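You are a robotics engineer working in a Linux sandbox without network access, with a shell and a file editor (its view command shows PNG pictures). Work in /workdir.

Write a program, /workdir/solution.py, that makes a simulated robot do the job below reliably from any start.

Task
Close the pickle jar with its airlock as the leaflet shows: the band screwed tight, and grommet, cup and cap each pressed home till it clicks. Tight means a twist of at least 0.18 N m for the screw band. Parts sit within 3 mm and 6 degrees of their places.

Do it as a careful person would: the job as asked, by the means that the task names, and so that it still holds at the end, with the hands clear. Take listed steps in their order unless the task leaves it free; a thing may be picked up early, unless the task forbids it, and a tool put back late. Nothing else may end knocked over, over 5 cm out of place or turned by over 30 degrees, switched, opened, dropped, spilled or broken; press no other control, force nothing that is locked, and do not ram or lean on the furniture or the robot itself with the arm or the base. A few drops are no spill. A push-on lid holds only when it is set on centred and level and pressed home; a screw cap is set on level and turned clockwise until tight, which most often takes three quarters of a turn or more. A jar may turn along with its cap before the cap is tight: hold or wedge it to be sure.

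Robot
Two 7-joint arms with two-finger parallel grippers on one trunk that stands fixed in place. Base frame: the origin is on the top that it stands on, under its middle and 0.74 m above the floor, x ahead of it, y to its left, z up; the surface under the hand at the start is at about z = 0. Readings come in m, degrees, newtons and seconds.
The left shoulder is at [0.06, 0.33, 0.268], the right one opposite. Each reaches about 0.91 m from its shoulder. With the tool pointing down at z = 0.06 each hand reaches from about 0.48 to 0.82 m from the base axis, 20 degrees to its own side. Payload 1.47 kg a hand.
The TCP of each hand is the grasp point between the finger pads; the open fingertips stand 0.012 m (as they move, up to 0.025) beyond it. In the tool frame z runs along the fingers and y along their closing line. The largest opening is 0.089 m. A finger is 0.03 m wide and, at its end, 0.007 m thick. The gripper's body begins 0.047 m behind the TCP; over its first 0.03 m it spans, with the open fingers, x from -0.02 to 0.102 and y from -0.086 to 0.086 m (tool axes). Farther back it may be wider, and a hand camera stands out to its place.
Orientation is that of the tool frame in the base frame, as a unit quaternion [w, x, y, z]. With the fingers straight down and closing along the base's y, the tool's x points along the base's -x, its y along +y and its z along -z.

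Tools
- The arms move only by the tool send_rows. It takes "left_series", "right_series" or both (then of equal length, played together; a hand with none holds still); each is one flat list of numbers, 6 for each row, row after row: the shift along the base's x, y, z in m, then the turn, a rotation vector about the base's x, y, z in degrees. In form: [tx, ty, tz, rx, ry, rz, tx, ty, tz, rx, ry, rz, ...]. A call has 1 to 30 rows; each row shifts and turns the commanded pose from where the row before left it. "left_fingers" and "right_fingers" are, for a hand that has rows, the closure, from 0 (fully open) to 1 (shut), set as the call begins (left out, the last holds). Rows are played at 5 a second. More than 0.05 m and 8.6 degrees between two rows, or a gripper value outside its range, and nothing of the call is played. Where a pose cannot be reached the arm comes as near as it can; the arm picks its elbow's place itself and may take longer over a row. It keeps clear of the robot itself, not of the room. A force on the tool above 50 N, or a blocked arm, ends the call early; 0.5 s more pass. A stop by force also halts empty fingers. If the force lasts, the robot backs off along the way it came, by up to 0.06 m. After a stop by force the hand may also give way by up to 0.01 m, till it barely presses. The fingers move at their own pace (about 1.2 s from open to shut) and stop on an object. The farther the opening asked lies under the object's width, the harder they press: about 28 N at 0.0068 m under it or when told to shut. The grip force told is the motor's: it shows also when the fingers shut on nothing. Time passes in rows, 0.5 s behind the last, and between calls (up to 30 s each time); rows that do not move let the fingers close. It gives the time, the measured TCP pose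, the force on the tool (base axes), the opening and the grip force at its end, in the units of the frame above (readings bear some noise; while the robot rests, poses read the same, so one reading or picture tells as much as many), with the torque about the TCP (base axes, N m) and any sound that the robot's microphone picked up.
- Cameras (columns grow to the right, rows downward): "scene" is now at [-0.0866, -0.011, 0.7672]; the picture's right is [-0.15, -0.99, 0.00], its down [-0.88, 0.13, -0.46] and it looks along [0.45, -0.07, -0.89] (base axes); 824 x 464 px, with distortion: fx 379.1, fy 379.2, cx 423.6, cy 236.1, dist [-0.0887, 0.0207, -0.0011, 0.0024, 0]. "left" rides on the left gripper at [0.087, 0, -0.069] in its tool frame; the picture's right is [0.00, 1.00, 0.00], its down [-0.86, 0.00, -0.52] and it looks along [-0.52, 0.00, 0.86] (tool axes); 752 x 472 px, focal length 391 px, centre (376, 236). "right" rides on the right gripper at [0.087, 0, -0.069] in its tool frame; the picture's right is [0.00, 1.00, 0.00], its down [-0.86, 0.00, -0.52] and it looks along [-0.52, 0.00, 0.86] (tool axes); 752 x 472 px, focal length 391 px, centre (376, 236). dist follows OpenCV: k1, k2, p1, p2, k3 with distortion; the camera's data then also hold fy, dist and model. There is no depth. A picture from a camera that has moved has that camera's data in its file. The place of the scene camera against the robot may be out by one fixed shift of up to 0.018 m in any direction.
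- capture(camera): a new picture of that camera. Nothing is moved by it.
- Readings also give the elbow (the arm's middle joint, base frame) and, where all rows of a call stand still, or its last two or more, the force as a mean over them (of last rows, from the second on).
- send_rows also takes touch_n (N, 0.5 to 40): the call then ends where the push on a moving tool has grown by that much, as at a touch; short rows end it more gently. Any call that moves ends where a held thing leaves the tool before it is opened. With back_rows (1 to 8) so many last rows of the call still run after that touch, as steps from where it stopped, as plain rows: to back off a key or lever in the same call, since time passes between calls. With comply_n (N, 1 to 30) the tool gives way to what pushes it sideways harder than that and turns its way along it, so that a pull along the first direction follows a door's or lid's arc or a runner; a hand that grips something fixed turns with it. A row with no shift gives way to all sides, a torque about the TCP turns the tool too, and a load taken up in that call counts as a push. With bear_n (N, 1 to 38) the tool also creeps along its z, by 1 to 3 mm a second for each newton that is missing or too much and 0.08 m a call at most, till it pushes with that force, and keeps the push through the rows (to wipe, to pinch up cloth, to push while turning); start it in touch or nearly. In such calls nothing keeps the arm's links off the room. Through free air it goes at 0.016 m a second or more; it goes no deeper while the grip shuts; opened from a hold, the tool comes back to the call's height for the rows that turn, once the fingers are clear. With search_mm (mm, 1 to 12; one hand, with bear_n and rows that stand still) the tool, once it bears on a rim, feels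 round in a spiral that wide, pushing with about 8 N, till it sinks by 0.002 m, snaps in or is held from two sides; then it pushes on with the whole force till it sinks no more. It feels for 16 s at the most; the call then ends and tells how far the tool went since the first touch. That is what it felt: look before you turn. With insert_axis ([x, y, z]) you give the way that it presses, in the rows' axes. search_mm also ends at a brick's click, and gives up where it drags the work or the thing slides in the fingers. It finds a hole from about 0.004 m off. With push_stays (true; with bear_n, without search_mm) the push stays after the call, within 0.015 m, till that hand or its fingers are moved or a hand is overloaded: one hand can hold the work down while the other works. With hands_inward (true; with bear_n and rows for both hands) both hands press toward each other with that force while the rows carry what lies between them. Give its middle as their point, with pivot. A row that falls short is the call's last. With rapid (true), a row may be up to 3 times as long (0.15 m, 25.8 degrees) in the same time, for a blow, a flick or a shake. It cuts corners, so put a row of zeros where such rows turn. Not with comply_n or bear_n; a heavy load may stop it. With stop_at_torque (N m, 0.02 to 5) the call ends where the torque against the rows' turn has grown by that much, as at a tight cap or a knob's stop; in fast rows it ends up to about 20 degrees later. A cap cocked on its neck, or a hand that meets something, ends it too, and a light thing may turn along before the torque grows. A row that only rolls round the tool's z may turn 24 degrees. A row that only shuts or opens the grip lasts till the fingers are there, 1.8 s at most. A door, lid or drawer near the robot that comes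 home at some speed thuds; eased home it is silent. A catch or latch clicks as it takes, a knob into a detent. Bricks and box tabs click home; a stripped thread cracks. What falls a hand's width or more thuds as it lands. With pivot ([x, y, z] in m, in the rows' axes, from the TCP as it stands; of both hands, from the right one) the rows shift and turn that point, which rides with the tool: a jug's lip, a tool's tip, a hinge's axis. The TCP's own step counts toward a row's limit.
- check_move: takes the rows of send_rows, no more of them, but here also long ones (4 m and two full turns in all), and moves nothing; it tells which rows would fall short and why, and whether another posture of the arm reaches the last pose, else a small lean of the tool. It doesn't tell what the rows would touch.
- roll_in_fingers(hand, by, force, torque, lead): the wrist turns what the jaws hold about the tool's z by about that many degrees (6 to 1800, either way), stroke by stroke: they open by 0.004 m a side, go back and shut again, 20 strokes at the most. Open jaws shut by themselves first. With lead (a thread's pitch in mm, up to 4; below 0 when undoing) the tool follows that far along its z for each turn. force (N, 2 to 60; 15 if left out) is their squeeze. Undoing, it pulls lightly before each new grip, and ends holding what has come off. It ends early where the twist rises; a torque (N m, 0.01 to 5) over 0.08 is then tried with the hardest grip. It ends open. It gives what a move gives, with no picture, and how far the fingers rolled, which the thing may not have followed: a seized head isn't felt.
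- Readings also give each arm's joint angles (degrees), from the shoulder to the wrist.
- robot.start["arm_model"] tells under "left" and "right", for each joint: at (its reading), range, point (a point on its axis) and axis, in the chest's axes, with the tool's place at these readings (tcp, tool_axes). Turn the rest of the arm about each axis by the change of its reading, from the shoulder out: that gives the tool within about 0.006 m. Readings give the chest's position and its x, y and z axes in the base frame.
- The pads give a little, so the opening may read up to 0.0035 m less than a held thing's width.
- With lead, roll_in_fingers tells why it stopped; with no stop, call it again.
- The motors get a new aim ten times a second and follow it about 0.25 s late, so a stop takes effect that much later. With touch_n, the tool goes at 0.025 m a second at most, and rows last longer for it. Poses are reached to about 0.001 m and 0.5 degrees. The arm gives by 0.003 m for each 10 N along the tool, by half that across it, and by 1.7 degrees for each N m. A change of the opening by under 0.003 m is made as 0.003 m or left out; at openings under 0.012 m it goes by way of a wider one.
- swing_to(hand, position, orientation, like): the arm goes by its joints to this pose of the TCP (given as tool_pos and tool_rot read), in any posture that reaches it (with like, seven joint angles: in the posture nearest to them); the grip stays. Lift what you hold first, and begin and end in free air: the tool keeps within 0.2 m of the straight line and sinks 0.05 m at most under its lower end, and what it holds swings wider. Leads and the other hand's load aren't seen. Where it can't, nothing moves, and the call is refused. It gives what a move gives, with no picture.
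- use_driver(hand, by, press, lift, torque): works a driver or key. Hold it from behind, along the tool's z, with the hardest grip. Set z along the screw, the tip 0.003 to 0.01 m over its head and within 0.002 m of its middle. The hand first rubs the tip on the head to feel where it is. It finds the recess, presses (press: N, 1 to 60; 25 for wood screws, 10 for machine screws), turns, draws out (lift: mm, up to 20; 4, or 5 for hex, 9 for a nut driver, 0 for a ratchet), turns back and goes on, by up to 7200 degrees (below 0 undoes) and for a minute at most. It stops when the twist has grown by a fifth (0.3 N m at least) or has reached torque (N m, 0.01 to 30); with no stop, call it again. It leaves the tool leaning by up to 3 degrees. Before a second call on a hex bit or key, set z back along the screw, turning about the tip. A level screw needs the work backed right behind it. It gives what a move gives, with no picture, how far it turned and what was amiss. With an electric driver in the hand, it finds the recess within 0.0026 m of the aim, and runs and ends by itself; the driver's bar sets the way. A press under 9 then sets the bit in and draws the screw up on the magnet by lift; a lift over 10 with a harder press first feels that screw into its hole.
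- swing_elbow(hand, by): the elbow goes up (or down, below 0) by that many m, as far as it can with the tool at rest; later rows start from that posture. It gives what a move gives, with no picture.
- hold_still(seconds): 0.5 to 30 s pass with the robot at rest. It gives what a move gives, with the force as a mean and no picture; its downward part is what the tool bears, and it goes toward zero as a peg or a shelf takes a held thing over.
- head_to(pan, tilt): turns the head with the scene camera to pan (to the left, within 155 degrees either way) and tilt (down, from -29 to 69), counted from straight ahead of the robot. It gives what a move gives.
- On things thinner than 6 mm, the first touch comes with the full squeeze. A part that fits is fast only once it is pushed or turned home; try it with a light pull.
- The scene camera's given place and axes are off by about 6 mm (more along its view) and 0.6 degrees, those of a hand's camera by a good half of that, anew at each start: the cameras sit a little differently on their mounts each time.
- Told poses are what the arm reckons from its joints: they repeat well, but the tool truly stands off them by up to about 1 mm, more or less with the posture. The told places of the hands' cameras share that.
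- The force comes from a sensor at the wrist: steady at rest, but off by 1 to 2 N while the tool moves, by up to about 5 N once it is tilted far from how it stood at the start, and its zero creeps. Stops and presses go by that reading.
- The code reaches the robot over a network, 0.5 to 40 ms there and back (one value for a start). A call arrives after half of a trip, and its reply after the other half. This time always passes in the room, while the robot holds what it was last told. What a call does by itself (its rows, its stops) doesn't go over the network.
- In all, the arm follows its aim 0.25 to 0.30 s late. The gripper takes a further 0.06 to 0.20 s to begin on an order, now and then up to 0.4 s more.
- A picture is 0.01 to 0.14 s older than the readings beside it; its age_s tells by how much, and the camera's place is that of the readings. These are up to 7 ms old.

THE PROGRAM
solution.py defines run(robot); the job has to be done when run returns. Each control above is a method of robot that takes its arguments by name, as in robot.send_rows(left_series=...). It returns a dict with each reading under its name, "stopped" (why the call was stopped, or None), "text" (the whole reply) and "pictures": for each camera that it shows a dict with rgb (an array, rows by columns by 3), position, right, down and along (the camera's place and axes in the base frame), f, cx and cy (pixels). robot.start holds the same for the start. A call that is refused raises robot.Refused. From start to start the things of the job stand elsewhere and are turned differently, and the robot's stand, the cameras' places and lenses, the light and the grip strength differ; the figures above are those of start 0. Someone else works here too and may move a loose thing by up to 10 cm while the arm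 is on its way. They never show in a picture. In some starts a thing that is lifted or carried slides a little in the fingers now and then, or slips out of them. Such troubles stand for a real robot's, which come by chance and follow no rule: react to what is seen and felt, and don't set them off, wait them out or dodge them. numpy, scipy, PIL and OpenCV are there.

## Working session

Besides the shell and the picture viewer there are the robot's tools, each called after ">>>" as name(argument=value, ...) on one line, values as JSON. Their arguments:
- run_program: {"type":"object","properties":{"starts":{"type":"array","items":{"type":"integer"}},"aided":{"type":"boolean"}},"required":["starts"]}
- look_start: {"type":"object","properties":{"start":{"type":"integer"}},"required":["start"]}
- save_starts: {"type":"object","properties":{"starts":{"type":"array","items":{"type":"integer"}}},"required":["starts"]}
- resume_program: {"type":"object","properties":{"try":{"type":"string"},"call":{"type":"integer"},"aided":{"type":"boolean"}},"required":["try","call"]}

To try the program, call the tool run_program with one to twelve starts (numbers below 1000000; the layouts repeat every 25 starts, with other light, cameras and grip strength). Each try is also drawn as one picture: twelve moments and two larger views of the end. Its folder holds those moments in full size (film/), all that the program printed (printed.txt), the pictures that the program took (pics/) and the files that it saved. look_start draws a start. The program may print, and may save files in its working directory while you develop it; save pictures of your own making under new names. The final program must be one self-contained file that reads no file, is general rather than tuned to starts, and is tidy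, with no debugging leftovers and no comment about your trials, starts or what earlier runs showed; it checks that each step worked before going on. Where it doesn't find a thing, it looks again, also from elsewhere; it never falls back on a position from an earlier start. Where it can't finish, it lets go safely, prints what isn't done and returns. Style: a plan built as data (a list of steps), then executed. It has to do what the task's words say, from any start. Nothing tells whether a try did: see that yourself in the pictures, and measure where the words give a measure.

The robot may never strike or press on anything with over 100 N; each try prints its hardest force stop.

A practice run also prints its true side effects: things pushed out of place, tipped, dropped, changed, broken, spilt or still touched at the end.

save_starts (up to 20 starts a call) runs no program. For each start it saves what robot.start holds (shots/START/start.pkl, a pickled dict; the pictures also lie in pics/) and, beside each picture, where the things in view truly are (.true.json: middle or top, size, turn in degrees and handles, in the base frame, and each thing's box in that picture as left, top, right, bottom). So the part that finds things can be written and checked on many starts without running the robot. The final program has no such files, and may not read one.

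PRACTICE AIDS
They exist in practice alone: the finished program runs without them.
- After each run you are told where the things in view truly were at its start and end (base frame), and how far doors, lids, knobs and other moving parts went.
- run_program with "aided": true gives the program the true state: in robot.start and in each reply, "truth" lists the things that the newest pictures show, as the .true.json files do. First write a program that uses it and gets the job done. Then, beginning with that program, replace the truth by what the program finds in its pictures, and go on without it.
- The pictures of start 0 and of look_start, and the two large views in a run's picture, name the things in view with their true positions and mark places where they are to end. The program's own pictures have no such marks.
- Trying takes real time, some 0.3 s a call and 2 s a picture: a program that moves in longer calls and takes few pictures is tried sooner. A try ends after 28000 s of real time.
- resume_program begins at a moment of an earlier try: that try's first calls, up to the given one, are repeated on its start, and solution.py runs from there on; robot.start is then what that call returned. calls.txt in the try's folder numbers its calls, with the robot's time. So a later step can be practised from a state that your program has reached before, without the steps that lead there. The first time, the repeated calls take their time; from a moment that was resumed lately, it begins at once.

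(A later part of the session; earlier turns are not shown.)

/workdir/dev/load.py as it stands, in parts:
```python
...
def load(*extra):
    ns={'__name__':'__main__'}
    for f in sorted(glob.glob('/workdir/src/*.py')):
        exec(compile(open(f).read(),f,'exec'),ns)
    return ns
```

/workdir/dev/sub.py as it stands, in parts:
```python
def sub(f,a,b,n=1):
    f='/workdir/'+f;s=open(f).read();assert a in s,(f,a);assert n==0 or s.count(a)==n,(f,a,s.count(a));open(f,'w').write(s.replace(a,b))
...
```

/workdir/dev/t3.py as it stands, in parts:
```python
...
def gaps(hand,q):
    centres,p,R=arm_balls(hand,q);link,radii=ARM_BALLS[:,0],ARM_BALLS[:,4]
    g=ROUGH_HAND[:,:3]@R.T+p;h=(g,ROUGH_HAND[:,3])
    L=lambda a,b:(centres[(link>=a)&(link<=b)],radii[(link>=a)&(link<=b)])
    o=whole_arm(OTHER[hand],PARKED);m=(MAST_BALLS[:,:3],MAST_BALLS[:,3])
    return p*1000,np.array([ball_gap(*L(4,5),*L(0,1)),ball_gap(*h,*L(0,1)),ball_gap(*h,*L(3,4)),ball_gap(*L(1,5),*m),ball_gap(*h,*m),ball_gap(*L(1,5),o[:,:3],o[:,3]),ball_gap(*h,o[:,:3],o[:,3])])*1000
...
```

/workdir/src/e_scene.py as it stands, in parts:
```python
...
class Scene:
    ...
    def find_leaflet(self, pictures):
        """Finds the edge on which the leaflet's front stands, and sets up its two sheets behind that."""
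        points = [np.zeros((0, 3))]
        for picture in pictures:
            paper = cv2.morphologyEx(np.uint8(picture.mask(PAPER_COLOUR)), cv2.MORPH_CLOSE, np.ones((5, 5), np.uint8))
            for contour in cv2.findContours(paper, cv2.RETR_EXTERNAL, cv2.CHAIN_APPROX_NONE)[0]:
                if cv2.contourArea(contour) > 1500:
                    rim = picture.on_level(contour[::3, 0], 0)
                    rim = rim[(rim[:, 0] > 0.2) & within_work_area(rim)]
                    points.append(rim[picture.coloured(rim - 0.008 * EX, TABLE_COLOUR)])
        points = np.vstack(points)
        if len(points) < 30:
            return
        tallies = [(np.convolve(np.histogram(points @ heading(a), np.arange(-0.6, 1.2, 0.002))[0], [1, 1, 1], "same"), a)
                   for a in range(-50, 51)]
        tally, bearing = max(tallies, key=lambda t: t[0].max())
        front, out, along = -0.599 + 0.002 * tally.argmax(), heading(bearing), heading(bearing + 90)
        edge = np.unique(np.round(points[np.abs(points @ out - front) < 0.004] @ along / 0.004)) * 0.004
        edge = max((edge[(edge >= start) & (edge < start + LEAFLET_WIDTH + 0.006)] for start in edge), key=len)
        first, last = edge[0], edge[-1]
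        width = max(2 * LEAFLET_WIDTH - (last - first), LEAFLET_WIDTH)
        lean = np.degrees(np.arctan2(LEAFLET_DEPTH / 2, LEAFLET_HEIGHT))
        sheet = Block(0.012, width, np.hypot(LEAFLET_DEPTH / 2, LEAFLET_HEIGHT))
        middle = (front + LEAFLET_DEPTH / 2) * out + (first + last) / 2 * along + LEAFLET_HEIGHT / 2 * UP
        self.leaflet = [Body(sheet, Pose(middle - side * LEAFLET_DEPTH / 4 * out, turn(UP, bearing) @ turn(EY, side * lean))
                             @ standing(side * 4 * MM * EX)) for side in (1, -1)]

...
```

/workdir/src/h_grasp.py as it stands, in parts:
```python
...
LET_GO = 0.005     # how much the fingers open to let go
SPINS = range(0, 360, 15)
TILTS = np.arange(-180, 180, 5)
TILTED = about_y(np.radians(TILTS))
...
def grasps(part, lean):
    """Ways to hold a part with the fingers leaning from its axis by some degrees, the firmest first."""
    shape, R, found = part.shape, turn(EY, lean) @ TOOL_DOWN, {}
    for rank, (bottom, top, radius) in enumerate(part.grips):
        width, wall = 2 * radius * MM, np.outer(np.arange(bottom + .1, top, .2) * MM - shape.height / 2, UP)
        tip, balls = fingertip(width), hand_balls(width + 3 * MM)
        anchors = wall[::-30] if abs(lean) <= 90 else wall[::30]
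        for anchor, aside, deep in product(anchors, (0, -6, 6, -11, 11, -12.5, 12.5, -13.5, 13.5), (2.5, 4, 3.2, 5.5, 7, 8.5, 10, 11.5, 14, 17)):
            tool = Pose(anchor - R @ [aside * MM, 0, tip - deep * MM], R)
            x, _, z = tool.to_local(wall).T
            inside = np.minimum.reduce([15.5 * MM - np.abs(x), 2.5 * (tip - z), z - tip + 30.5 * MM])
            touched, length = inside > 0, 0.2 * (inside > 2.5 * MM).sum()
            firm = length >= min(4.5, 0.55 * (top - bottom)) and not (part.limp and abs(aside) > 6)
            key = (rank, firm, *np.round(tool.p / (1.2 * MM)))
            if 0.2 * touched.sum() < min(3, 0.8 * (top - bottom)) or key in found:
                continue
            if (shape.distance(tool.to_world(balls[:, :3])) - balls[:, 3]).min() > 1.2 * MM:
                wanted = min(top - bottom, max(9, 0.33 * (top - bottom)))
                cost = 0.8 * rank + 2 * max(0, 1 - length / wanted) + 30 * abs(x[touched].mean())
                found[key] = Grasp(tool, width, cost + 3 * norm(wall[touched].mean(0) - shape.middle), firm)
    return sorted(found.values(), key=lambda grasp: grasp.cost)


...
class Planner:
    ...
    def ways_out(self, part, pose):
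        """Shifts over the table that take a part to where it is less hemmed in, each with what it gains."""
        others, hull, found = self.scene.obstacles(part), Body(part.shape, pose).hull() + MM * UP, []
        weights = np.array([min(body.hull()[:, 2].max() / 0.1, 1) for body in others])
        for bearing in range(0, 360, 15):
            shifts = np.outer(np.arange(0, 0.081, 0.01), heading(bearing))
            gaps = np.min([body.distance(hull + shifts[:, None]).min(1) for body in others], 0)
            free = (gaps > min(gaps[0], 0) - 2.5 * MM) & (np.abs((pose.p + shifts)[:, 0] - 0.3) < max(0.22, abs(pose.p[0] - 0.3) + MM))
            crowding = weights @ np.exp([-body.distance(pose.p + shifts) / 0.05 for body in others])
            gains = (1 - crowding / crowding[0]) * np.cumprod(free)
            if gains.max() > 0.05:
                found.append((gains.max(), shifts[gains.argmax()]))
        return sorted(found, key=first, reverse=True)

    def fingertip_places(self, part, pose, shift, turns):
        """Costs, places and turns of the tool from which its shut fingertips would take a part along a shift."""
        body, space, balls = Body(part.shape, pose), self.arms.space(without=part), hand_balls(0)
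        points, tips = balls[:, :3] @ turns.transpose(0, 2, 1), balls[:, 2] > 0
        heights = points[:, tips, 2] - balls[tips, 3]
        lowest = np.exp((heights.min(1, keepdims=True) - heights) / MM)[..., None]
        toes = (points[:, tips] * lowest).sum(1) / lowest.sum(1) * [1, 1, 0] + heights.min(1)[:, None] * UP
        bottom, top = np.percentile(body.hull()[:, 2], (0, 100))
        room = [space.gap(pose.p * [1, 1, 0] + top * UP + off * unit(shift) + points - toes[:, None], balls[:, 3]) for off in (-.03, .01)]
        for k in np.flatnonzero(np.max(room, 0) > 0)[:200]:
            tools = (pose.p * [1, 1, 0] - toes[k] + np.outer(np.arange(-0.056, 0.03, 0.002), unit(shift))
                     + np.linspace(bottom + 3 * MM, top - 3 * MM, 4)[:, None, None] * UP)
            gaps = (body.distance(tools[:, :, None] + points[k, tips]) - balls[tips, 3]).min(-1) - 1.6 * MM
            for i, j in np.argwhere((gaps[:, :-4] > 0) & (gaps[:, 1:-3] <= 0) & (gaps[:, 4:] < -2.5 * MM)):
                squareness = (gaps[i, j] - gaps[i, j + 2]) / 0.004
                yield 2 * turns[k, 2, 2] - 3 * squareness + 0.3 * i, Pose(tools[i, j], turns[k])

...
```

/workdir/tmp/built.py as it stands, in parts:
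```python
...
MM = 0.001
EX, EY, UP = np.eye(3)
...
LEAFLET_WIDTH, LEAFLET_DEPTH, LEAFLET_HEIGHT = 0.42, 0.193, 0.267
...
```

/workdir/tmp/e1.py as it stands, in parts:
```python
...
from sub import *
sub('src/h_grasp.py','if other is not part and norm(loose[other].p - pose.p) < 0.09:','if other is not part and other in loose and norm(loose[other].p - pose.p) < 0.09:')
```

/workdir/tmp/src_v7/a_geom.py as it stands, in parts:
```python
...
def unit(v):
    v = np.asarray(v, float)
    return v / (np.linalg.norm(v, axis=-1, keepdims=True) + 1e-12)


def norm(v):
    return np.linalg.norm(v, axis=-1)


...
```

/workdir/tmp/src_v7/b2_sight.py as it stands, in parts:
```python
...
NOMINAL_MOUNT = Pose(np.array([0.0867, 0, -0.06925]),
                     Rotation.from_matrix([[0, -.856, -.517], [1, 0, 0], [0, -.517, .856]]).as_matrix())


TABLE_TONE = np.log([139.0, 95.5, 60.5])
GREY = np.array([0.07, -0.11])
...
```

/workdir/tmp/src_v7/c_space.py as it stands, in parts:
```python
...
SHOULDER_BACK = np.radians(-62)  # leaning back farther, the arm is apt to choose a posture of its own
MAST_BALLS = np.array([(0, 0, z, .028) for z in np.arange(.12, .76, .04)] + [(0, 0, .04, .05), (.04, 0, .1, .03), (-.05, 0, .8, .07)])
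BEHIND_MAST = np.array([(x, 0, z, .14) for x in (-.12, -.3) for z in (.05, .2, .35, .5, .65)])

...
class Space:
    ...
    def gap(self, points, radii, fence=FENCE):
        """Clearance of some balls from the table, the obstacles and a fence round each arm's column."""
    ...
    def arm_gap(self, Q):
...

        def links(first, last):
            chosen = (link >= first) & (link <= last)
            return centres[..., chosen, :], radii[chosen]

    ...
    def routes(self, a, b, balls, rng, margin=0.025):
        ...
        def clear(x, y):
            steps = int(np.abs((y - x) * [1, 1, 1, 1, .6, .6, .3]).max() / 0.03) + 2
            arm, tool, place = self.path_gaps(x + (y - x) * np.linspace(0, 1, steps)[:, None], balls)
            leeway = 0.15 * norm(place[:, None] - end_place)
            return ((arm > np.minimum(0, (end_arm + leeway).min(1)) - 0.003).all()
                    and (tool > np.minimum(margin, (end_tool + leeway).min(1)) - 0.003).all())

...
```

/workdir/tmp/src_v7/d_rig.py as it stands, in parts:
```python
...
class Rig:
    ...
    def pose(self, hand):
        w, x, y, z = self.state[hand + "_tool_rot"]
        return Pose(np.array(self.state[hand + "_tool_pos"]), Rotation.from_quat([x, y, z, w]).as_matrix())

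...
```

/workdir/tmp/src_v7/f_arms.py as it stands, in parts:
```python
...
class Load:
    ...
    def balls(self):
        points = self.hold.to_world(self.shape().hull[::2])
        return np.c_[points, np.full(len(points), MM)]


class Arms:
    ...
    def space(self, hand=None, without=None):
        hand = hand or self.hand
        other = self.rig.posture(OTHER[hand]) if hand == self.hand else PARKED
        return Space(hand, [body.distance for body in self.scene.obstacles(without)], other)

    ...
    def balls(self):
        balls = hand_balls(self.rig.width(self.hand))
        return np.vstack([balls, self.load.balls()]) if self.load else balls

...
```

```bash
cd /workdir && python3 - <<'E'
import sys;sys.path.insert(0,'dev')
from sub import sub
sub('src/c_space.py',"""MAST_BALLS = np.array([(0, 0, z, .028) for z in np.arange(.12, .76, .04)] + [(0, 0, .04, .05), (.04, 0, .1, .03), (-.05, 0, .8, .07)])""",
"""MAST_BALLS = np.array([(0, 0, z, .028) for z in np.arange(.12, .76, .04)]
                      + [(0, 0, .04, .05), (.04, 0, .1, .03), (-.05, 0, .8, .07)])""")
sub('src/h_grasp.py',"""product(anchors, (0, -6, 6, -11, 11, -12.5, 12.5, -13.5, 13.5), (2.5, 4, 3.2, 5.5, 7, 8.5, 10, 11.5, 14, 17)):""","product(anchors, PAD_OFFSETS, PAD_DEPTHS):")
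sub('src/h_grasp.py',"""SPINS = range(0, 360, 15)
""","""PAD_OFFSETS = (0, -6, 6, -11, 11, -12.5, 12.5, -13.5, 13.5)   # mm from the pads' middle line to a wall
PAD_DEPTHS = (2.5, 4, 3.2, 5.5, 7, 8.5, 10, 11.5, 14, 17)     # mm from the fingertips to it
SPINS = range(0, 360, 15)
""")
sub('src/h_grasp.py',"""            free = (gaps > min(gaps[0], 0) - 2.5 * MM) & (np.abs((pose.p + shifts)[:, 0] - 0.3) < max(0.22, abs(pose.p[0] - 0.3) + MM))
""","""            off_middle = np.abs((pose.p + shifts)[:, 0] - 0.3)
            free = (gaps > min(gaps[0], 0) - 2.5 * MM) & (off_middle < max(0.22, off_middle[0] + MM))
""")
sub('src/h_grasp.py',"""        room = [space.gap(pose.p * [1, 1, 0] + top * UP + off * unit(shift) + points - toes[:, None], balls[:, 3]) for off in (-.03, .01)]
""","""        over = pose.p * [1, 1, 0] + top * UP + points - toes[:, None]
        room = [space.gap(over + off * unit(shift), balls[:, 3]) for off in (-.03, .01)]
""")
sub('src/b2_sight.py',"as_matrix())\n\n\nTABLE_TONE","as_matrix())\nTABLE_TONE")
sub('src/e_scene.py',"""        first, last = edge[0], edge[-1]
        width = max(2 * LEAFLET_WIDTH - (last - first), LEAFLET_WIDTH)""","""        width = max(2 * LEAFLET_WIDTH - (edge[-1] - edge[0]), LEAFLET_WIDTH)""")
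sub('src/e_scene.py',"(first + last) / 2 * along","(edge[0] + edge[-1]) / 2 * along")
sub('src/c_space.py',"""        def links(first, last):
            chosen = (link >= first) & (link <= last)""","""        def links(lowest, highest):
            chosen = (link >= lowest) & (link <= highest)""")
sub('src/c_space.py',"""            leeway = 0.15 * norm(place[:, None] - end_place)
            return ((arm > np.minimum(0, (end_arm + leeway).min(1)) - 0.003).all()
                    and (tool > np.minimum(margin, (end_tool + leeway).min(1)) - 0.003).all())""","""            widening = 0.15 * norm(place[:, None] - end_place)
            return ((arm > np.minimum(0, (end_arm + widening).min(1)) - 0.003).all()
                    and (tool > np.minimum(margin, (end_tool + widening).min(1)) - 0.003).all())""")
E
./build.sh; awk 'length>125{print FILENAME": "FNR": "length}' src/*.py; python3 -m pyflakes solution.py 2>&1 | head; python3 - <<'E'
import ast,re
s=open('/workdir/solution.py').read();t=ast.parse(s)
names=[]
for n in ast.walk(t):
    if isinstance(n,(ast.FunctionDef,ast.ClassDef)): names.append(n.name)
for n in t.body:
    if isinstance(n,ast.Assign):
        for x in ast.walk(n.targets[0]):
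            if isinstance(x,ast.Name): names.append(x.id)
    if isinstance(n,(ast.Import,ast.ImportFrom)): names+= [a.asname or a.name for a in n.names]
print([n for n in set(names) if len(re.findall(r'\b'+n+r'\b',s))<2])
E
```

```text
2320 /workdir/solution.py
src/e_scene.py: 39: 128
src/g_look.py: 64: 128
src/h_grasp.py: 294: 127
src/i_job.py: 139: 129
src/i_job.py: 188: 126
python3.13: No module named pyflakes
['__matmul__', '__len__']
```

```bash
cd /workdir && cp -r src tmp/src_v8
```

```text
(no output)
```

>>> run_program(starts=[5000,5001,5002,5003,5004,5005,5006,5007,5008,5009,5010,5011])

```text
start 5000: the program ran to its end; ended at 719 s after 423 calls; force stops 0; side effects: none; picture: runs/053_start5000/film.png
truly, at the start (base frame, m): pickle jar middle [0.244, -0.091, 0.07], turned -93.0 degrees; pickle guard middle [0.195, 0.051, 0.021], turned -165.0 degrees; rubber seal middle [0.224, 0.114, 0.014], turned -84.0 degrees; airlock lid middle [0.216, 0.193, 0.019], turned -84.0 degrees; screw band middle [0.208, 0.275, 0.019], turned -84.0 degrees; rubber grommet middle [0.175, -0.224, 0.019], turned -173.0 degrees; airlock cup middle [0.263, -0.328, 0.019], turned -28.0 degrees; airlock leaflet middle [0.494, -0.074, 0.133], turned -104.0 degrees; airlock board middle [0.182, -0.355, 0.012], turned -90.0 degrees; lid board middle [0.22, 0.153, 0.005], turned -84.0 degrees
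truly, at the end (base frame, m): pickle jar middle [0.245, -0.092, 0.07], turned -95.0 degrees; airlock lid middle [0.246, -0.092, 0.148], turned -109.0 degrees; floating bell middle [0.246, -0.092, 0.194], turned -19.0 degrees; screw band middle [0.245, -0.092, 0.139], turned 57.0 degrees; airlock cup middle [0.246, -0.092, 0.18], turned 11.0 degrees; vented cap middle [0.246, -0.092, 0.211], turned 73.0 degrees
The band is tight at 0.37 N m.
The jar is closed with its airlock.

start 5001: the program ran to its end; ended at 707 s after 437 calls; force stops 0; side effects: none; picture: runs/053_start5001/film.png
truly, at the start (base frame, m): pickle jar middle [0.169, 0.104, 0.07], turned 92.0 degrees; pickle guard middle [0.2, 0.262, 0.021], turned 148.0 degrees; rubber seal middle [0.212, 0.354, 0.014], turned -93.0 degrees; airlock lid middle [0.216, 0.434, 0.019], turned -93.0 degrees; floating bell middle [0.182, -0.19, 0.026], turned -90.0 degrees; screw band middle [0.22, 0.516, 0.019], turned -93.0 degrees; rubber grommet middle [0.212, -0.037, 0.019], turned 170.0 degrees; airlock cup middle [0.291, -0.064, 0.019], turned 170.0 degrees; vented cap middle [0.195, -0.32, 0.015], turned 122.0 degrees; airlock leaflet middle [0.515, 0.138, 0.133], turned -78.0 degrees; airlock board middle [0.182, -0.155, 0.012], turned -90.0 degrees; lid board middle [0.214, 0.394, 0.005], turned -93.0 degrees
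truly, at the end (base frame, m): pickle jar middle [0.169, 0.104, 0.07], turned 93.0 degrees; airlock lid middle [0.169, 0.104, 0.148], turned 59.0 degrees; screw band middle [0.169, 0.104, 0.139], turned -35.0 degrees; rubber grommet middle [0.169, 0.104, 0.158], turned 175.0 degrees; airlock cup middle [0.169, 0.104, 0.18], turned -59.0 degrees; vented cap middle [0.169, 0.104, 0.211], turned 105.0 degrees
The band is tight at 0.39 N m.
The jar is closed with its airlock.

start 5002: the program ran to its end; ended at 683 s after 400 calls; force stops 0; side effects: none; picture: runs/053_start5002/film.png
truly, at the start (base frame, m): pickle jar middle [0.227, -0.164, 0.07], turned -104.0 degrees; pickle guard middle [0.265, -0.041, 0.021], turned -19.0 degrees; rubber seal middle [0.232, 0.065, 0.014], turned -90.0 degrees; airlock lid middle [0.232, 0.145, 0.019], turned -90.0 degrees; screw band middle [0.232, 0.227, 0.019], turned -90.0 degrees; rubber grommet middle [0.263, -0.267, 0.019], turned 169.0 degrees; airlock cup middle [0.345, -0.246, 0.019], turned -129.0 degrees; vented cap middle [0.317, -0.517, 0.007], turned -167.0 degrees; airlock leaflet middle [0.529, -0.116, 0.133], turned -85.0 degrees; airlock board middle [0.232, -0.405, 0.012], turned -90.0 degrees; lid board middle [0.232, 0.105, 0.005], turned -90.0 degrees
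truly, at the end (base frame, m): pickle jar middle [0.227, -0.165, 0.07], turned -106.0 degrees; pickle guard middle [0.227, -0.165, 0.127], turned -27.0 degrees; airlock lid middle [0.227, -0.165, 0.148], turned -105.0 degrees; screw band middle [0.227, -0.165, 0.139], turned 52.0 degrees; rubber grommet middle [0.227, -0.165, 0.158], turned 160.0 degrees; airlock cup middle [0.227, -0.165, 0.18], turned 98.0 degrees; vented cap middle [0.227, -0.165, 0.211], turned -91.0 degrees
The band is tight at 0.38 N m.
The jar is closed with its airlock.

start 5003: the program ran to its end; ended at 669 s after 388 calls; force stops 0; side effects: none; picture: runs/053_start5003/film.png
truly, at the start (base frame, m): pickle jar middle [0.325, -0.195, 0.07], turned 156.0 degrees; pickle guard middle [0.206, -0.102, 0.021], turned 8.0 degrees; rubber seal middle [0.232, 0.015, 0.014], turned -90.0 degrees; airlock lid middle [0.232, 0.095, 0.019], turned -90.0 degrees; floating bell middle [0.242, -0.481, 0.026], turned -90.0 degrees; screw band middle [0.232, 0.177, 0.019], turned -90.0 degrees; rubber grommet middle [0.297, -0.427, 0.009], turned -37.0 degrees; airlock cup middle [0.272, -0.353, 0.029], turned 40.0 degrees; vented cap middle [0.248, -0.609, 0.015], turned -99.0 degrees; airlock leaflet middle [0.539, -0.274, 0.133], turned -96.0 degrees; lid board middle [0.232, 0.055, 0.005], turned -90.0 degrees
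truly, at the end (base frame, m): pickle jar middle [0.325, -0.195, 0.07], turned 156.0 degrees; airlock lid middle [0.326, -0.194, 0.148], turned -145.0 degrees; screw band middle [0.325, -0.195, 0.139], turned 31.0 degrees; airlock cup middle [0.326, -0.194, 0.18], turned -125.0 degrees; vented cap middle [0.326, -0.194, 0.211], turned -2.0 degrees
The band is tight at 0.45 N m.
The jar is closed with its airlock.

start 5004: the program ran to its end; ended at 638 s after 381 calls; force stops 0; side effects: none; picture: runs/053_start5004/film.png
truly, at the start (base frame, m): pickle jar middle [0.272, -0.146, 0.07], turned 172.0 degrees; pickle guard middle [0.193, -0.02, 0.019], turned 72.0 degrees; rubber seal middle [0.278, 0.016, 0.014], turned 94.0 degrees; airlock lid middle [0.247, 0.16, 0.019], turned -93.0 degrees; screw band middle [0.251, 0.242, 0.019], turned -93.0 degrees; rubber grommet middle [0.342, -0.321, 0.009], turned 173.0 degrees; airlock cup middle [0.311, -0.407, 0.019], turned -122.0 degrees; vented cap middle [0.3, -0.557, 0.007], turned 113.0 degrees; airlock leaflet middle [0.547, -0.079, 0.133], turned -89.0 degrees; airlock board middle [0.232, -0.405, 0.012], turned -90.0 degrees; lid board middle [0.245, 0.12, 0.005], turned -93.0 degrees
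truly, at the end (base frame, m): pickle jar middle [0.272, -0.147, 0.07], turned 171.0 degrees; airlock lid middle [0.272, -0.147, 0.148], turned -115.0 degrees; screw band middle [0.272, -0.147, 0.139], turned 57.0 degrees; airlock cup middle [0.272, -0.147, 0.18], turned -37.0 degrees; vented cap middle [0.272, -0.147, 0.211], turned -151.0 degrees
The band is tight at 0.33 N m.
The jar is closed with its airlock.

start 5005: the program ran to its end; ended at 746 s after 441 calls; force stops 0; side effects: none; picture: runs/053_start5005/film.png
truly, at the start (base frame, m): pickle jar middle [0.178, -0.2, 0.07], turned 22.0 degrees; pickle guard middle [0.187, -0.085, 0.021], turned 47.0 degrees; rubber seal middle [0.197, 0.015, 0.014], turned -88.0 degrees; airlock lid middle [0.194, 0.095, 0.019], turned -88.0 degrees; floating bell middle [0.182, -0.49, 0.026], turned -90.0 degrees; screw band middle [0.192, 0.177, 0.019], turned -88.0 degrees; rubber grommet middle [0.208, -0.358, 0.019], turned -17.0 degrees; airlock cup middle [0.261, -0.313, 0.019], turned -85.0 degrees; vented cap middle [0.239, -0.593, 0.012], turned 170.0 degrees; airlock leaflet middle [0.505, -0.16, 0.133], turned -92.0 degrees; lid board middle [0.195, 0.055, 0.005], turned -88.0 degrees; airlock board middle [0.182, -0.455, 0.012], turned -90.0 degrees
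truly, at the end (base frame, m): pickle jar middle [0.178, -0.2, 0.07], turned 22.0 degrees; airlock lid middle [0.178, -0.2, 0.148], turned 175.0 degrees; floating bell middle [0.18, -0.199, 0.194], turned -5.0 degrees; screw band middle [0.178, -0.2, 0.139], turned -28.0 degrees; rubber grommet middle [0.178, -0.2, 0.158], turned 50.0 degrees; airlock cup middle [0.178, -0.2, 0.18], turned 7.0 degrees; vented cap middle [0.178, -0.2, 0.211], turned 162.0 degrees
The band is tight at 0.33 N m.
The jar is closed with its airlock.

start 5006: the program ran to its end; ended at 776 s after 437 calls; force stops 0; side effects: none; picture: runs/053_start5006/film.png
truly, at the start (base frame, m): pickle jar middle [0.286, -0.143, 0.07], turned 177.0 degrees; pickle guard middle [0.243, -0.04, 0.021], turned -108.0 degrees; rubber seal middle [0.246, 0.064, 0.014], turned -88.0 degrees; airlock lid middle [0.243, 0.144, 0.019], turned -88.0 degrees; floating bell middle [0.214, -0.22, 0.01], turned -7.0 degrees; screw band middle [0.241, 0.226, 0.019], turned -88.0 degrees; rubber grommet middle [0.345, -0.287, 0.009], turned -25.0 degrees; airlock cup middle [0.23, -0.309, 0.029], turned 138.0 degrees; airlock leaflet middle [0.533, -0.165, 0.133], turned -90.0 degrees; lid board middle [0.244, 0.104, 0.005], turned -88.0 degrees; airlock board middle [0.24, -0.401, 0.012], turned -89.0 degrees
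truly, at the end (base frame, m): pickle jar middle [0.286, -0.143, 0.07], turned 177.0 degrees; airlock lid middle [0.287, -0.143, 0.148], turned -123.0 degrees; floating bell middle [0.287, -0.143, 0.194], turned 14.0 degrees; screw band middle [0.286, -0.143, 0.139], turned 53.0 degrees; rubber grommet middle [0.287, -0.143, 0.158], turned 3.0 degrees; airlock cup middle [0.287, -0.143, 0.18], turned 116.0 degrees; vented cap middle [0.287, -0.143, 0.211], turned 155.0 degrees
The band is tight at 0.33 N m.
The jar is closed with its airlock.

start 5007: the program ran to its end; ended at 645 s after 398 calls; force stops 0; side effects: none; picture: runs/053_start5007/film.png
truly, at the start (base frame, m): pickle jar middle [0.205, -0.142, 0.07], turned -92.0 degrees; pickle guard middle [0.214, -0.015, 0.021], turned 0.0 degrees; rubber seal middle [0.198, 0.068, 0.014], turned -98.0 degrees; airlock lid middle [0.21, 0.147, 0.019], turned -98.0 degrees; floating bell middle [0.182, -0.44, 0.026], turned -90.0 degrees; screw band middle [0.221, 0.228, 0.019], turned -98.0 degrees; rubber grommet middle [0.266, -0.404, 0.009], turned 166.0 degrees; airlock cup middle [0.255, -0.345, 0.019], turned -78.0 degrees; vented cap middle [0.222, -0.561, 0.013], turned -61.0 degrees; airlock leaflet middle [0.49, -0.051, 0.133], turned -95.0 degrees; lid board middle [0.204, 0.107, 0.005], turned -98.0 degrees
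truly, at the end (base frame, m): pickle jar middle [0.205, -0.142, 0.07], turned -92.0 degrees; rubber seal middle [0.205, -0.143, 0.139], turned -119.0 degrees; airlock lid middle [0.205, -0.143, 0.148], turned -133.0 degrees; screw band middle [0.205, -0.142, 0.139], turned 60.0 degrees; airlock cup middle [0.205, -0.143, 0.18], turned 11.0 degrees; vented cap middle [0.205, -0.143, 0.211], turned 36.0 degrees
The band is tight at 0.33 N m.
The jar is closed with its airlock.

start 5008: the program ran to its end; ended at 645 s after 382 calls; force stops 0; side effects: none; picture: runs/053_start5008/film.png
truly, at the start (base frame, m): pickle jar middle [0.294, -0.151, 0.07], turned -89.0 degrees; pickle guard middle [0.28, -0.044, 0.021], turned -101.0 degrees; rubber seal middle [0.267, 0.068, 0.014], turned -91.0 degrees; airlock lid middle [0.268, 0.148, 0.019], turned -91.0 degrees; screw band middle [0.269, 0.23, 0.019], turned -91.0 degrees; rubber grommet middle [0.308, -0.258, 0.009], turned 127.0 degrees; airlock cup middle [0.296, -0.364, 0.019], turned -78.0 degrees; vented cap middle [0.307, -0.462, 0.007], turned 29.0 degrees; airlock leaflet middle [0.545, -0.149, 0.133], turned -77.0 degrees; airlock board middle [0.232, -0.405, 0.012], turned -90.0 degrees; lid board middle [0.267, 0.108, 0.005], turned -91.0 degrees
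truly, at the end (base frame, m): pickle jar middle [0.294, -0.151, 0.07], turned -89.0 degrees; rubber seal middle [0.295, -0.151, 0.139], turned -102.0 degrees; airlock lid middle [0.295, -0.151, 0.148], turned -121.0 degrees; screw band middle [0.294, -0.151, 0.139], turned 38.0 degrees; airlock cup middle [0.295, -0.151, 0.18], turned -27.0 degrees; vented cap middle [0.295, -0.151, 0.211], turned 90.0 degrees
The band is tight at 0.52 N m.
The jar is closed with its airlock.

start 5009: the program ran to its end; ended at 680 s after 405 calls; force stops 0; side effects: none; picture: runs/053_start5009/film.png
truly, at the start (base frame, m): pickle jar middle [0.233, -0.171, 0.07], turned -90.0 degrees; pickle guard middle [0.253, -0.021, 0.021], turned 57.0 degrees; rubber seal middle [0.254, 0.076, 0.014], turned -84.0 degrees; airlock lid middle [0.245, 0.156, 0.019], turned -84.0 degrees; screw band middle [0.236, 0.237, 0.019], turned -84.0 degrees; rubber grommet middle [0.34, -0.276, 0.009], turned 19.0 degrees; airlock cup middle [0.297, -0.329, 0.022], turned -5.0 degrees; airlock leaflet middle [0.521, -0.178, 0.133], turned -99.0 degrees; airlock board middle [0.228, -0.403, 0.012], turned -90.0 degrees; lid board middle [0.249, 0.116, 0.005], turned -84.0 degrees
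truly, at the end (base frame, m): pickle jar middle [0.233, -0.171, 0.07], turned -92.0 degrees; airlock lid middle [0.234, -0.171, 0.148], turned -114.0 degrees; screw band middle [0.233, -0.171, 0.139], turned 59.0 degrees; rubber grommet middle [0.234, -0.171, 0.158], turned 67.0 degrees; airlock cup middle [0.234, -0.171, 0.18], turned 13.0 degrees; vented cap middle [0.234, -0.171, 0.211], turned 57.0 degrees
The band is tight at 0.43 N m.
The jar is closed with its airlock.

start 5010: the program ran to its end; ended at 685 s after 412 calls; force stops 0; side effects: none; picture: runs/053_start5010/film.png
truly, at the start (base frame, m): pickle jar middle [0.287, -0.199, 0.07], turned 97.0 degrees; pickle guard middle [0.182, -0.022, 0.021], turned -162.0 degrees; rubber seal middle [0.207, 0.047, 0.014], turned -82.0 degrees; airlock lid middle [0.196, 0.126, 0.019], turned -82.0 degrees; floating bell middle [0.182, -0.49, 0.026], turned -90.0 degrees; screw band middle [0.185, 0.207, 0.019], turned -82.0 degrees; rubber grommet middle [0.212, -0.338, 0.019], turned -45.0 degrees; airlock cup middle [0.286, -0.434, 0.019], turned 49.0 degrees; vented cap middle [0.264, -0.545, 0.007], turned -16.0 degrees; airlock leaflet middle [0.491, -0.28, 0.133], turned -91.0 degrees; lid board middle [0.202, 0.086, 0.005], turned -82.0 degrees; airlock board middle [0.182, -0.455, 0.012], turned -90.0 degrees
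truly, at the end (base frame, m): pickle jar middle [0.287, -0.199, 0.07], turned 96.0 degrees; airlock lid middle [0.287, -0.198, 0.148], turned -136.0 degrees; screw band middle [0.287, -0.199, 0.139], turned 24.0 degrees; airlock cup middle [0.287, -0.198, 0.18], turned -55.0 degrees; vented cap middle [0.287, -0.198, 0.211], turned 51.0 degrees
The band is tight at 0.47 N m.
Setback while trying to set the grommet on: the fingers missed the grommet
The jar is closed with its airlock.

start 5011: the program ran to its end; ended at 678 s after 413 calls; force stops 0; side effects: none; picture: runs/053_start5011/film.png
truly, at the start (base frame, m): pickle jar middle [0.232, -0.162, 0.07], turned -171.0 degrees; pickle guard middle [0.186, -0.044, 0.019], turned 23.0 degrees; rubber seal middle [0.28, -0.016, 0.011], turned -54.0 degrees; airlock lid middle [0.232, 0.145, 0.019], turned -90.0 degrees; screw band middle [0.232, 0.227, 0.019], turned -90.0 degrees; rubber grommet middle [0.254, -0.32, 0.019], turned 164.0 degrees; airlock cup middle [0.318, -0.353, 0.019], turned 152.0 degrees; vented cap middle [0.312, -0.456, 0.007], turned 138.0 degrees; airlock leaflet middle [0.542, -0.186, 0.133], turned -99.0 degrees; airlock board middle [0.232, -0.405, 0.012], turned -90.0 degrees; lid board middle [0.232, 0.105, 0.005], turned -90.0 degrees
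truly, at the end (base frame, m): pickle jar middle [0.232, -0.162, 0.07], turned -171.0 degrees; pickle guard middle [0.232, -0.162, 0.127], turned -33.0 degrees; airlock lid middle [0.232, -0.162, 0.148], turned -111.0 degrees; screw band middle [0.232, -0.162, 0.139], turned 64.0 degrees; rubber grommet middle [0.232, -0.162, 0.158], turned 168.0 degrees; airlock cup middle [0.232, -0.162, 0.18], turned -66.0 degrees; vented cap middle [0.232, -0.162, 0.211], turned -152.0 degrees
The band is tight at 0.34 N m.
The jar is closed with its airlock.
```

```bash
cd /workdir && ls runs/053_start5001 runs/053_start5001/film; ls runs/053_start5001/pics | tail -4; cat runs/053_start5001/printed.txt
```

```text
runs/053_start5001:
calls.txt
film
film.png
pics
printed.txt
solution.py

runs/053_start5001/film:
00_0s.png
01_27s.png
02_75s.png
03_98s.png
04_126s.png
05_163s.png
06_216s.png
07_271s.png
08_348s.png
09_434s.png
10_576s.png
11_707s.png
475_left.json
475_left.png
477_left.json
477_left.png
The band is tight at 0.39 N m.
The jar is closed with its airlock.
```

```bash
cd /workdir && cat > dev/ends.py <<'E'
import sys,glob,json,os,numpy as np,cv2
run=sys.argv[1];tiles=[]
for d in sorted(glob.glob(f'/workdir/runs/{run}_start*')):
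    fs=sorted(glob.glob(d+'/pics/*.png'),key=lambda f:int(os.path.basename(f).split('_')[0]))[-2:]
    best=None
    for f in fs:
        j=json.load(open(f[:-3]+'json'));a=j.get('along') or j.get('looks_along') or [0,0,0]
        if best is None or a[2]>best[0]: best=(a[2],f)
    im=cv2.imread(best[1])[236-95:236+85,376-70:376+70];im=cv2.resize(im,None,fx=1.8,fy=1.8,interpolation=cv2.INTER_CUBIC)
    cv2.putText(im,d.split('start')[1],(4,18),0,.6,(0,255,255),2);tiles.append(im)
while len(tiles)%6: tiles.append(tiles[0]*0)
cv2.imwrite('/workdir/tmp/ends.png',np.vstack([np.hstack(tiles[k:k+6]) for k in range(0,len(tiles),6)]))
E
head -c 400 runs/053_start5001/pics/477_left.json; python3 dev/ends.py 053
```

```text
{"position": [0.1087, -0.0018, 0.3969], "right": [-0.8658, 0.5005, 0.0022], "down": [0.4422, 0.7628, 0.4718], "along": [0.2345, 0.4095, -0.8817], "f": 391.1, "cx": 376.0, "cy": 236.0, "age_s": 0.028}
```

View /workdir/tmp/ends.png

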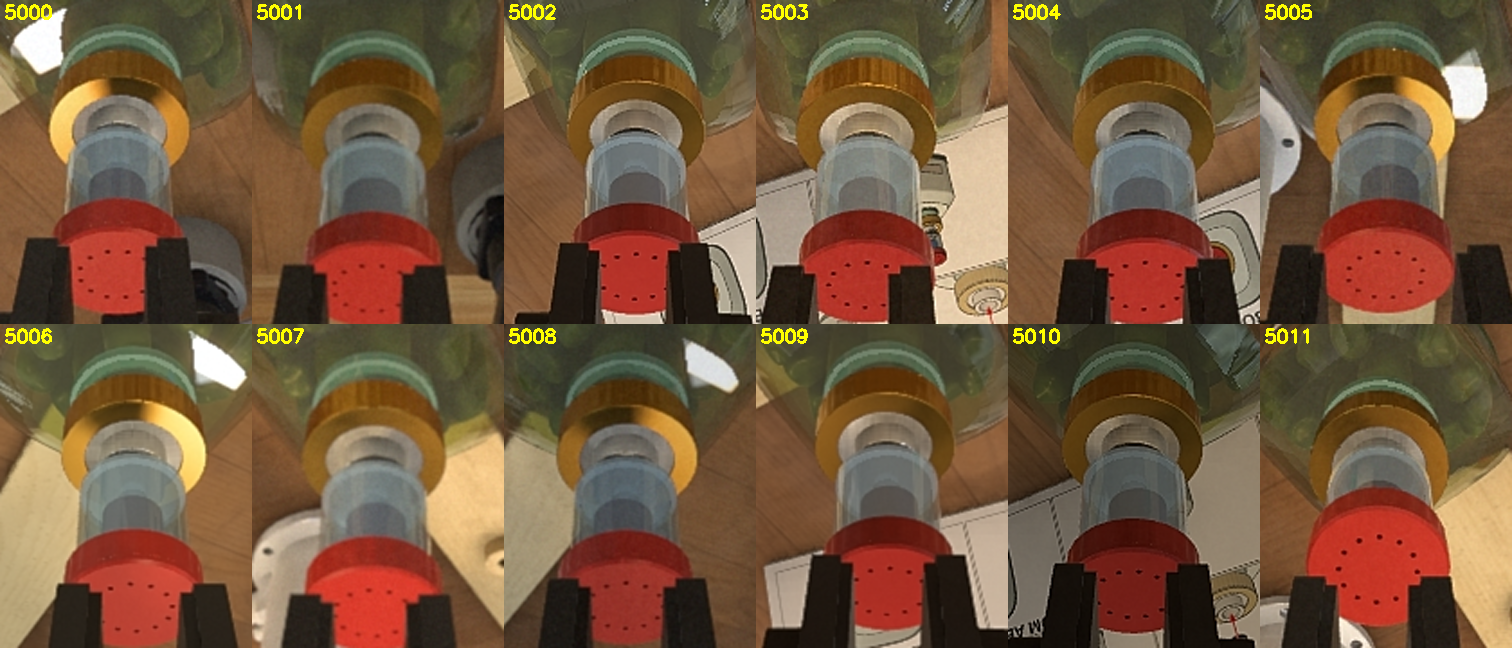

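```bash
cd /workdir && grep -n -B7 -A6 "missed the grommet\|missed the lid" runs/03[6-9]_start*/log.txt runs/04[17]_start*/log.txt | grep -E "LOCATE|picks|hover|felt|missed" | sed -e 's/runs.//; s/.log.txt.[0-9]*.//; s/ q \[.*\]//' | cut -c1-140; awk '{printf "%s:%s ", $1, substr($4,1,2)}' runs/053_start5010/calls.txt | cut -c1150-1900
```

```text
037_start1018[80|144]  felt, left 5.8
037_start1018[91|156] LOCATE lid [246.7 143.7  18.9] err [-0.3 -0.3 -0.1] tilt 0/0
037_start1018[91|156]  picks 48 1s right cost 0.5 lean 0 at [ 0.   0.  25.1] w 0.026 open 0.044
037_start1018[95|165]  hover err [-0.2 -0.6 -0.1] tilt 0/0 sup 0.74 n 274
037_start1018[97|171]  felt, left 0.7
037_start1018[99|174] Setback while trying to set the lid on: the fingers missed the lid
037_start1018[110|191] LOCATE lid [245.6  83.9  18.8] err [-0.4 -0.1 -0.2] tilt 0/0
037_start1018[110|191]  picks 48 1s right cost 0.6 lean 0 at [ 0.   0.  25.1] w 0.026 open 0.044
037_start1018[113|200]  hover err [-0.2 -0.2 -0.1] tilt 0/0 sup 0.71 n 273
037_start1018[115|206]  felt, left 1.1
038_start1001[280|519] LOCATE grommet [212.3 -37.1  18.3] err [ 0.3 -0.1 -0.7] tilt 0/0
038_start1001[280|519]  picks 42 1s left cost 0.2 lean 0 at [ 0.   0.  24.1] w 0.023 open 0.041
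038_start1001[284|528]  hover err [ 0.  -0.1 -0.6] tilt 0/0 sup 0.76 n 107
038_start1001[286|535]  felt, left 0.5
038_start1001[288|537] Setback while trying to set the grommet on: the fingers missed the grommet
038_start1001[301|562] LOCATE grommet [175.5 -86.2  18.2] err [ 0.5 -0.2 -0.8] tilt 0/0
038_start1001[301|562]  picks 18 1s left cost 1.4 lean 0 at [11.   0.  24.1] w 0.023 open 0.041
038_start1001[304|569]  hover err [ 0.5 -0.7 -0.6] tilt 0/0 sup 0.80 n 102
038_start1001[306|576]  felt, left 0.7
038_start1014[225|455]  felt, left 0.2
038_start1014[241|485] LOCATE lid [384.3 237.9   8.9] err [-0.7 -0.1 -0.1] tilt 0/0
038_start1014[241|485]  picks 47 1s right cost 0.5 lean 0 at [ 0.   0.  24.4] w 0.026 open 0.044
038_start1014[245|495]  hover err [-0.6 -0.  -0. ] tilt 0/0 sup 0.64 n 288
038_start1014[248|502]  felt, left 0.6
038_start1014[250|505] Setback while trying to set the lid on: the fingers missed the lid
038_start1014[261|525] LOCATE lid [354.7 195.    8.9] err [-0.3  0.  -0.1] tilt 0/0
038_start1014[261|525]  picks 48 1s right cost 0.5 lean 0 at [ 0.   0.  24.4] w 0.026 open 0.044
038_start1014[264|534]  hover err [-0.4  0.  -0.1] tilt 0/0 sup 0.68 n 287
038_start1014[266|540]  felt, left 1.0
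041_start2023[205|365] LOCATE grommet [ 336.6 -296.6    8.3] err [ 0.6  0.4 -0.7] tilt 0/0
041_start2023[205|365]  picks 42 1s right cost 0.3 lean 0 at [ 0.   0.  24.1] w 0.023 open 0.041
041_start2023[209|374]  hover err [ 0.6  0.5 -0.6] tilt 0/0 sup 0.87 n 104
041_start2023[211|381]  felt, left 1.0
041_start2023[213|383] Setback while trying to set the grommet on: the fingers missed the grommet
041_start2023[225|402] LOCATE grommet [ 359.2 -230.9    8.3] err [ 0.2  0.1 -0.7] tilt 0/0
041_start2023[225|402]  picks 12 1s right cost 0.8 lean 0 at [-11.    0.   24.1] w 0.023 open 0.041
041_start2023[228|415]  hover err [ 0.4 -0.4 -0.6] tilt 0/0 sup 0.83 n 102
041_start2023[230|422]  felt, left 0.8
047_start3069[82|154]  felt, left 5.9
047_start3069[92|165] LOCATE lid [181.6 145.1  18.9] err [-0.4  0.1 -0.1] tilt 0/0
047_start3069[92|165]  picks 48 1s right cost 0.4 lean 0 at [ 0.   0.  24.4] w 0.026 open 0.044
047_start3069[96|174]  hover err [-0.3 -0.1 -0.1] tilt 0/0 sup 0.72 n 276
047_start3069[98|181]  felt, left 0.8
047_start3069[100|184] Setback while trying to set the lid on: the fingers missed the lid
047_start3069[112|203] LOCATE lid [190.3 116.   18.8] err [ 0.3  0.  -0.2] tilt 0/0
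047_start3069[112|203]  picks 48 1s right cost 0.6 lean 0 at [ 0.   0.  24.4] w 0.026 open 0.044
047_start3069[115|213]  hover err [ 0.2 -0.1 -0.1] tilt 0/0 sup 0.72 n 275
047_start3069[117|219]  felt, left 0.5
se 181:se 182:se 183:se 184:se 185:ca 186:se 187:ca 188:sw 189:sw 190:ca 191:sw 192:sw 193:ca 194:se 195:sw 196:sw 197:sw 198:sw 199:sw 200:se 201:ca 202:se 203:se 204:se 205:se 206:se 207:sw 208:sw 209:sw 210:sw 211:sw 212:ca 213:sw 214:ca 215:sw 216:ca 217:sw 218:ca 219:sw 220:sw 221:ca 222:sw 223:se 224:ca 225:se 226:se 227:se 228:se 229:ca 230:se 231:sw 232:sw 233:se 234:ca 235:se 236:ca 237:se 238:ca 239:se 240:se 241:se 242:se 243:se 244:se 245:ca 246:se 247:se 248:ca 249:se 250:sw 251:sw 252:se 253:ca 254:se 255:ca 256:se 257:se 258:se 259:se 260:se 261:se 262:se 263:se 264:se 265:se 266:sw 267:sw 268:sw 269:ca 270:sw 271:sw 272:ca 273:sw 274:ca 275:se 276:sw 277:se 278:ca 279:se 280:se 281:se 282:se 283:ca 284:se 285:sw 286:sw 287:se
```

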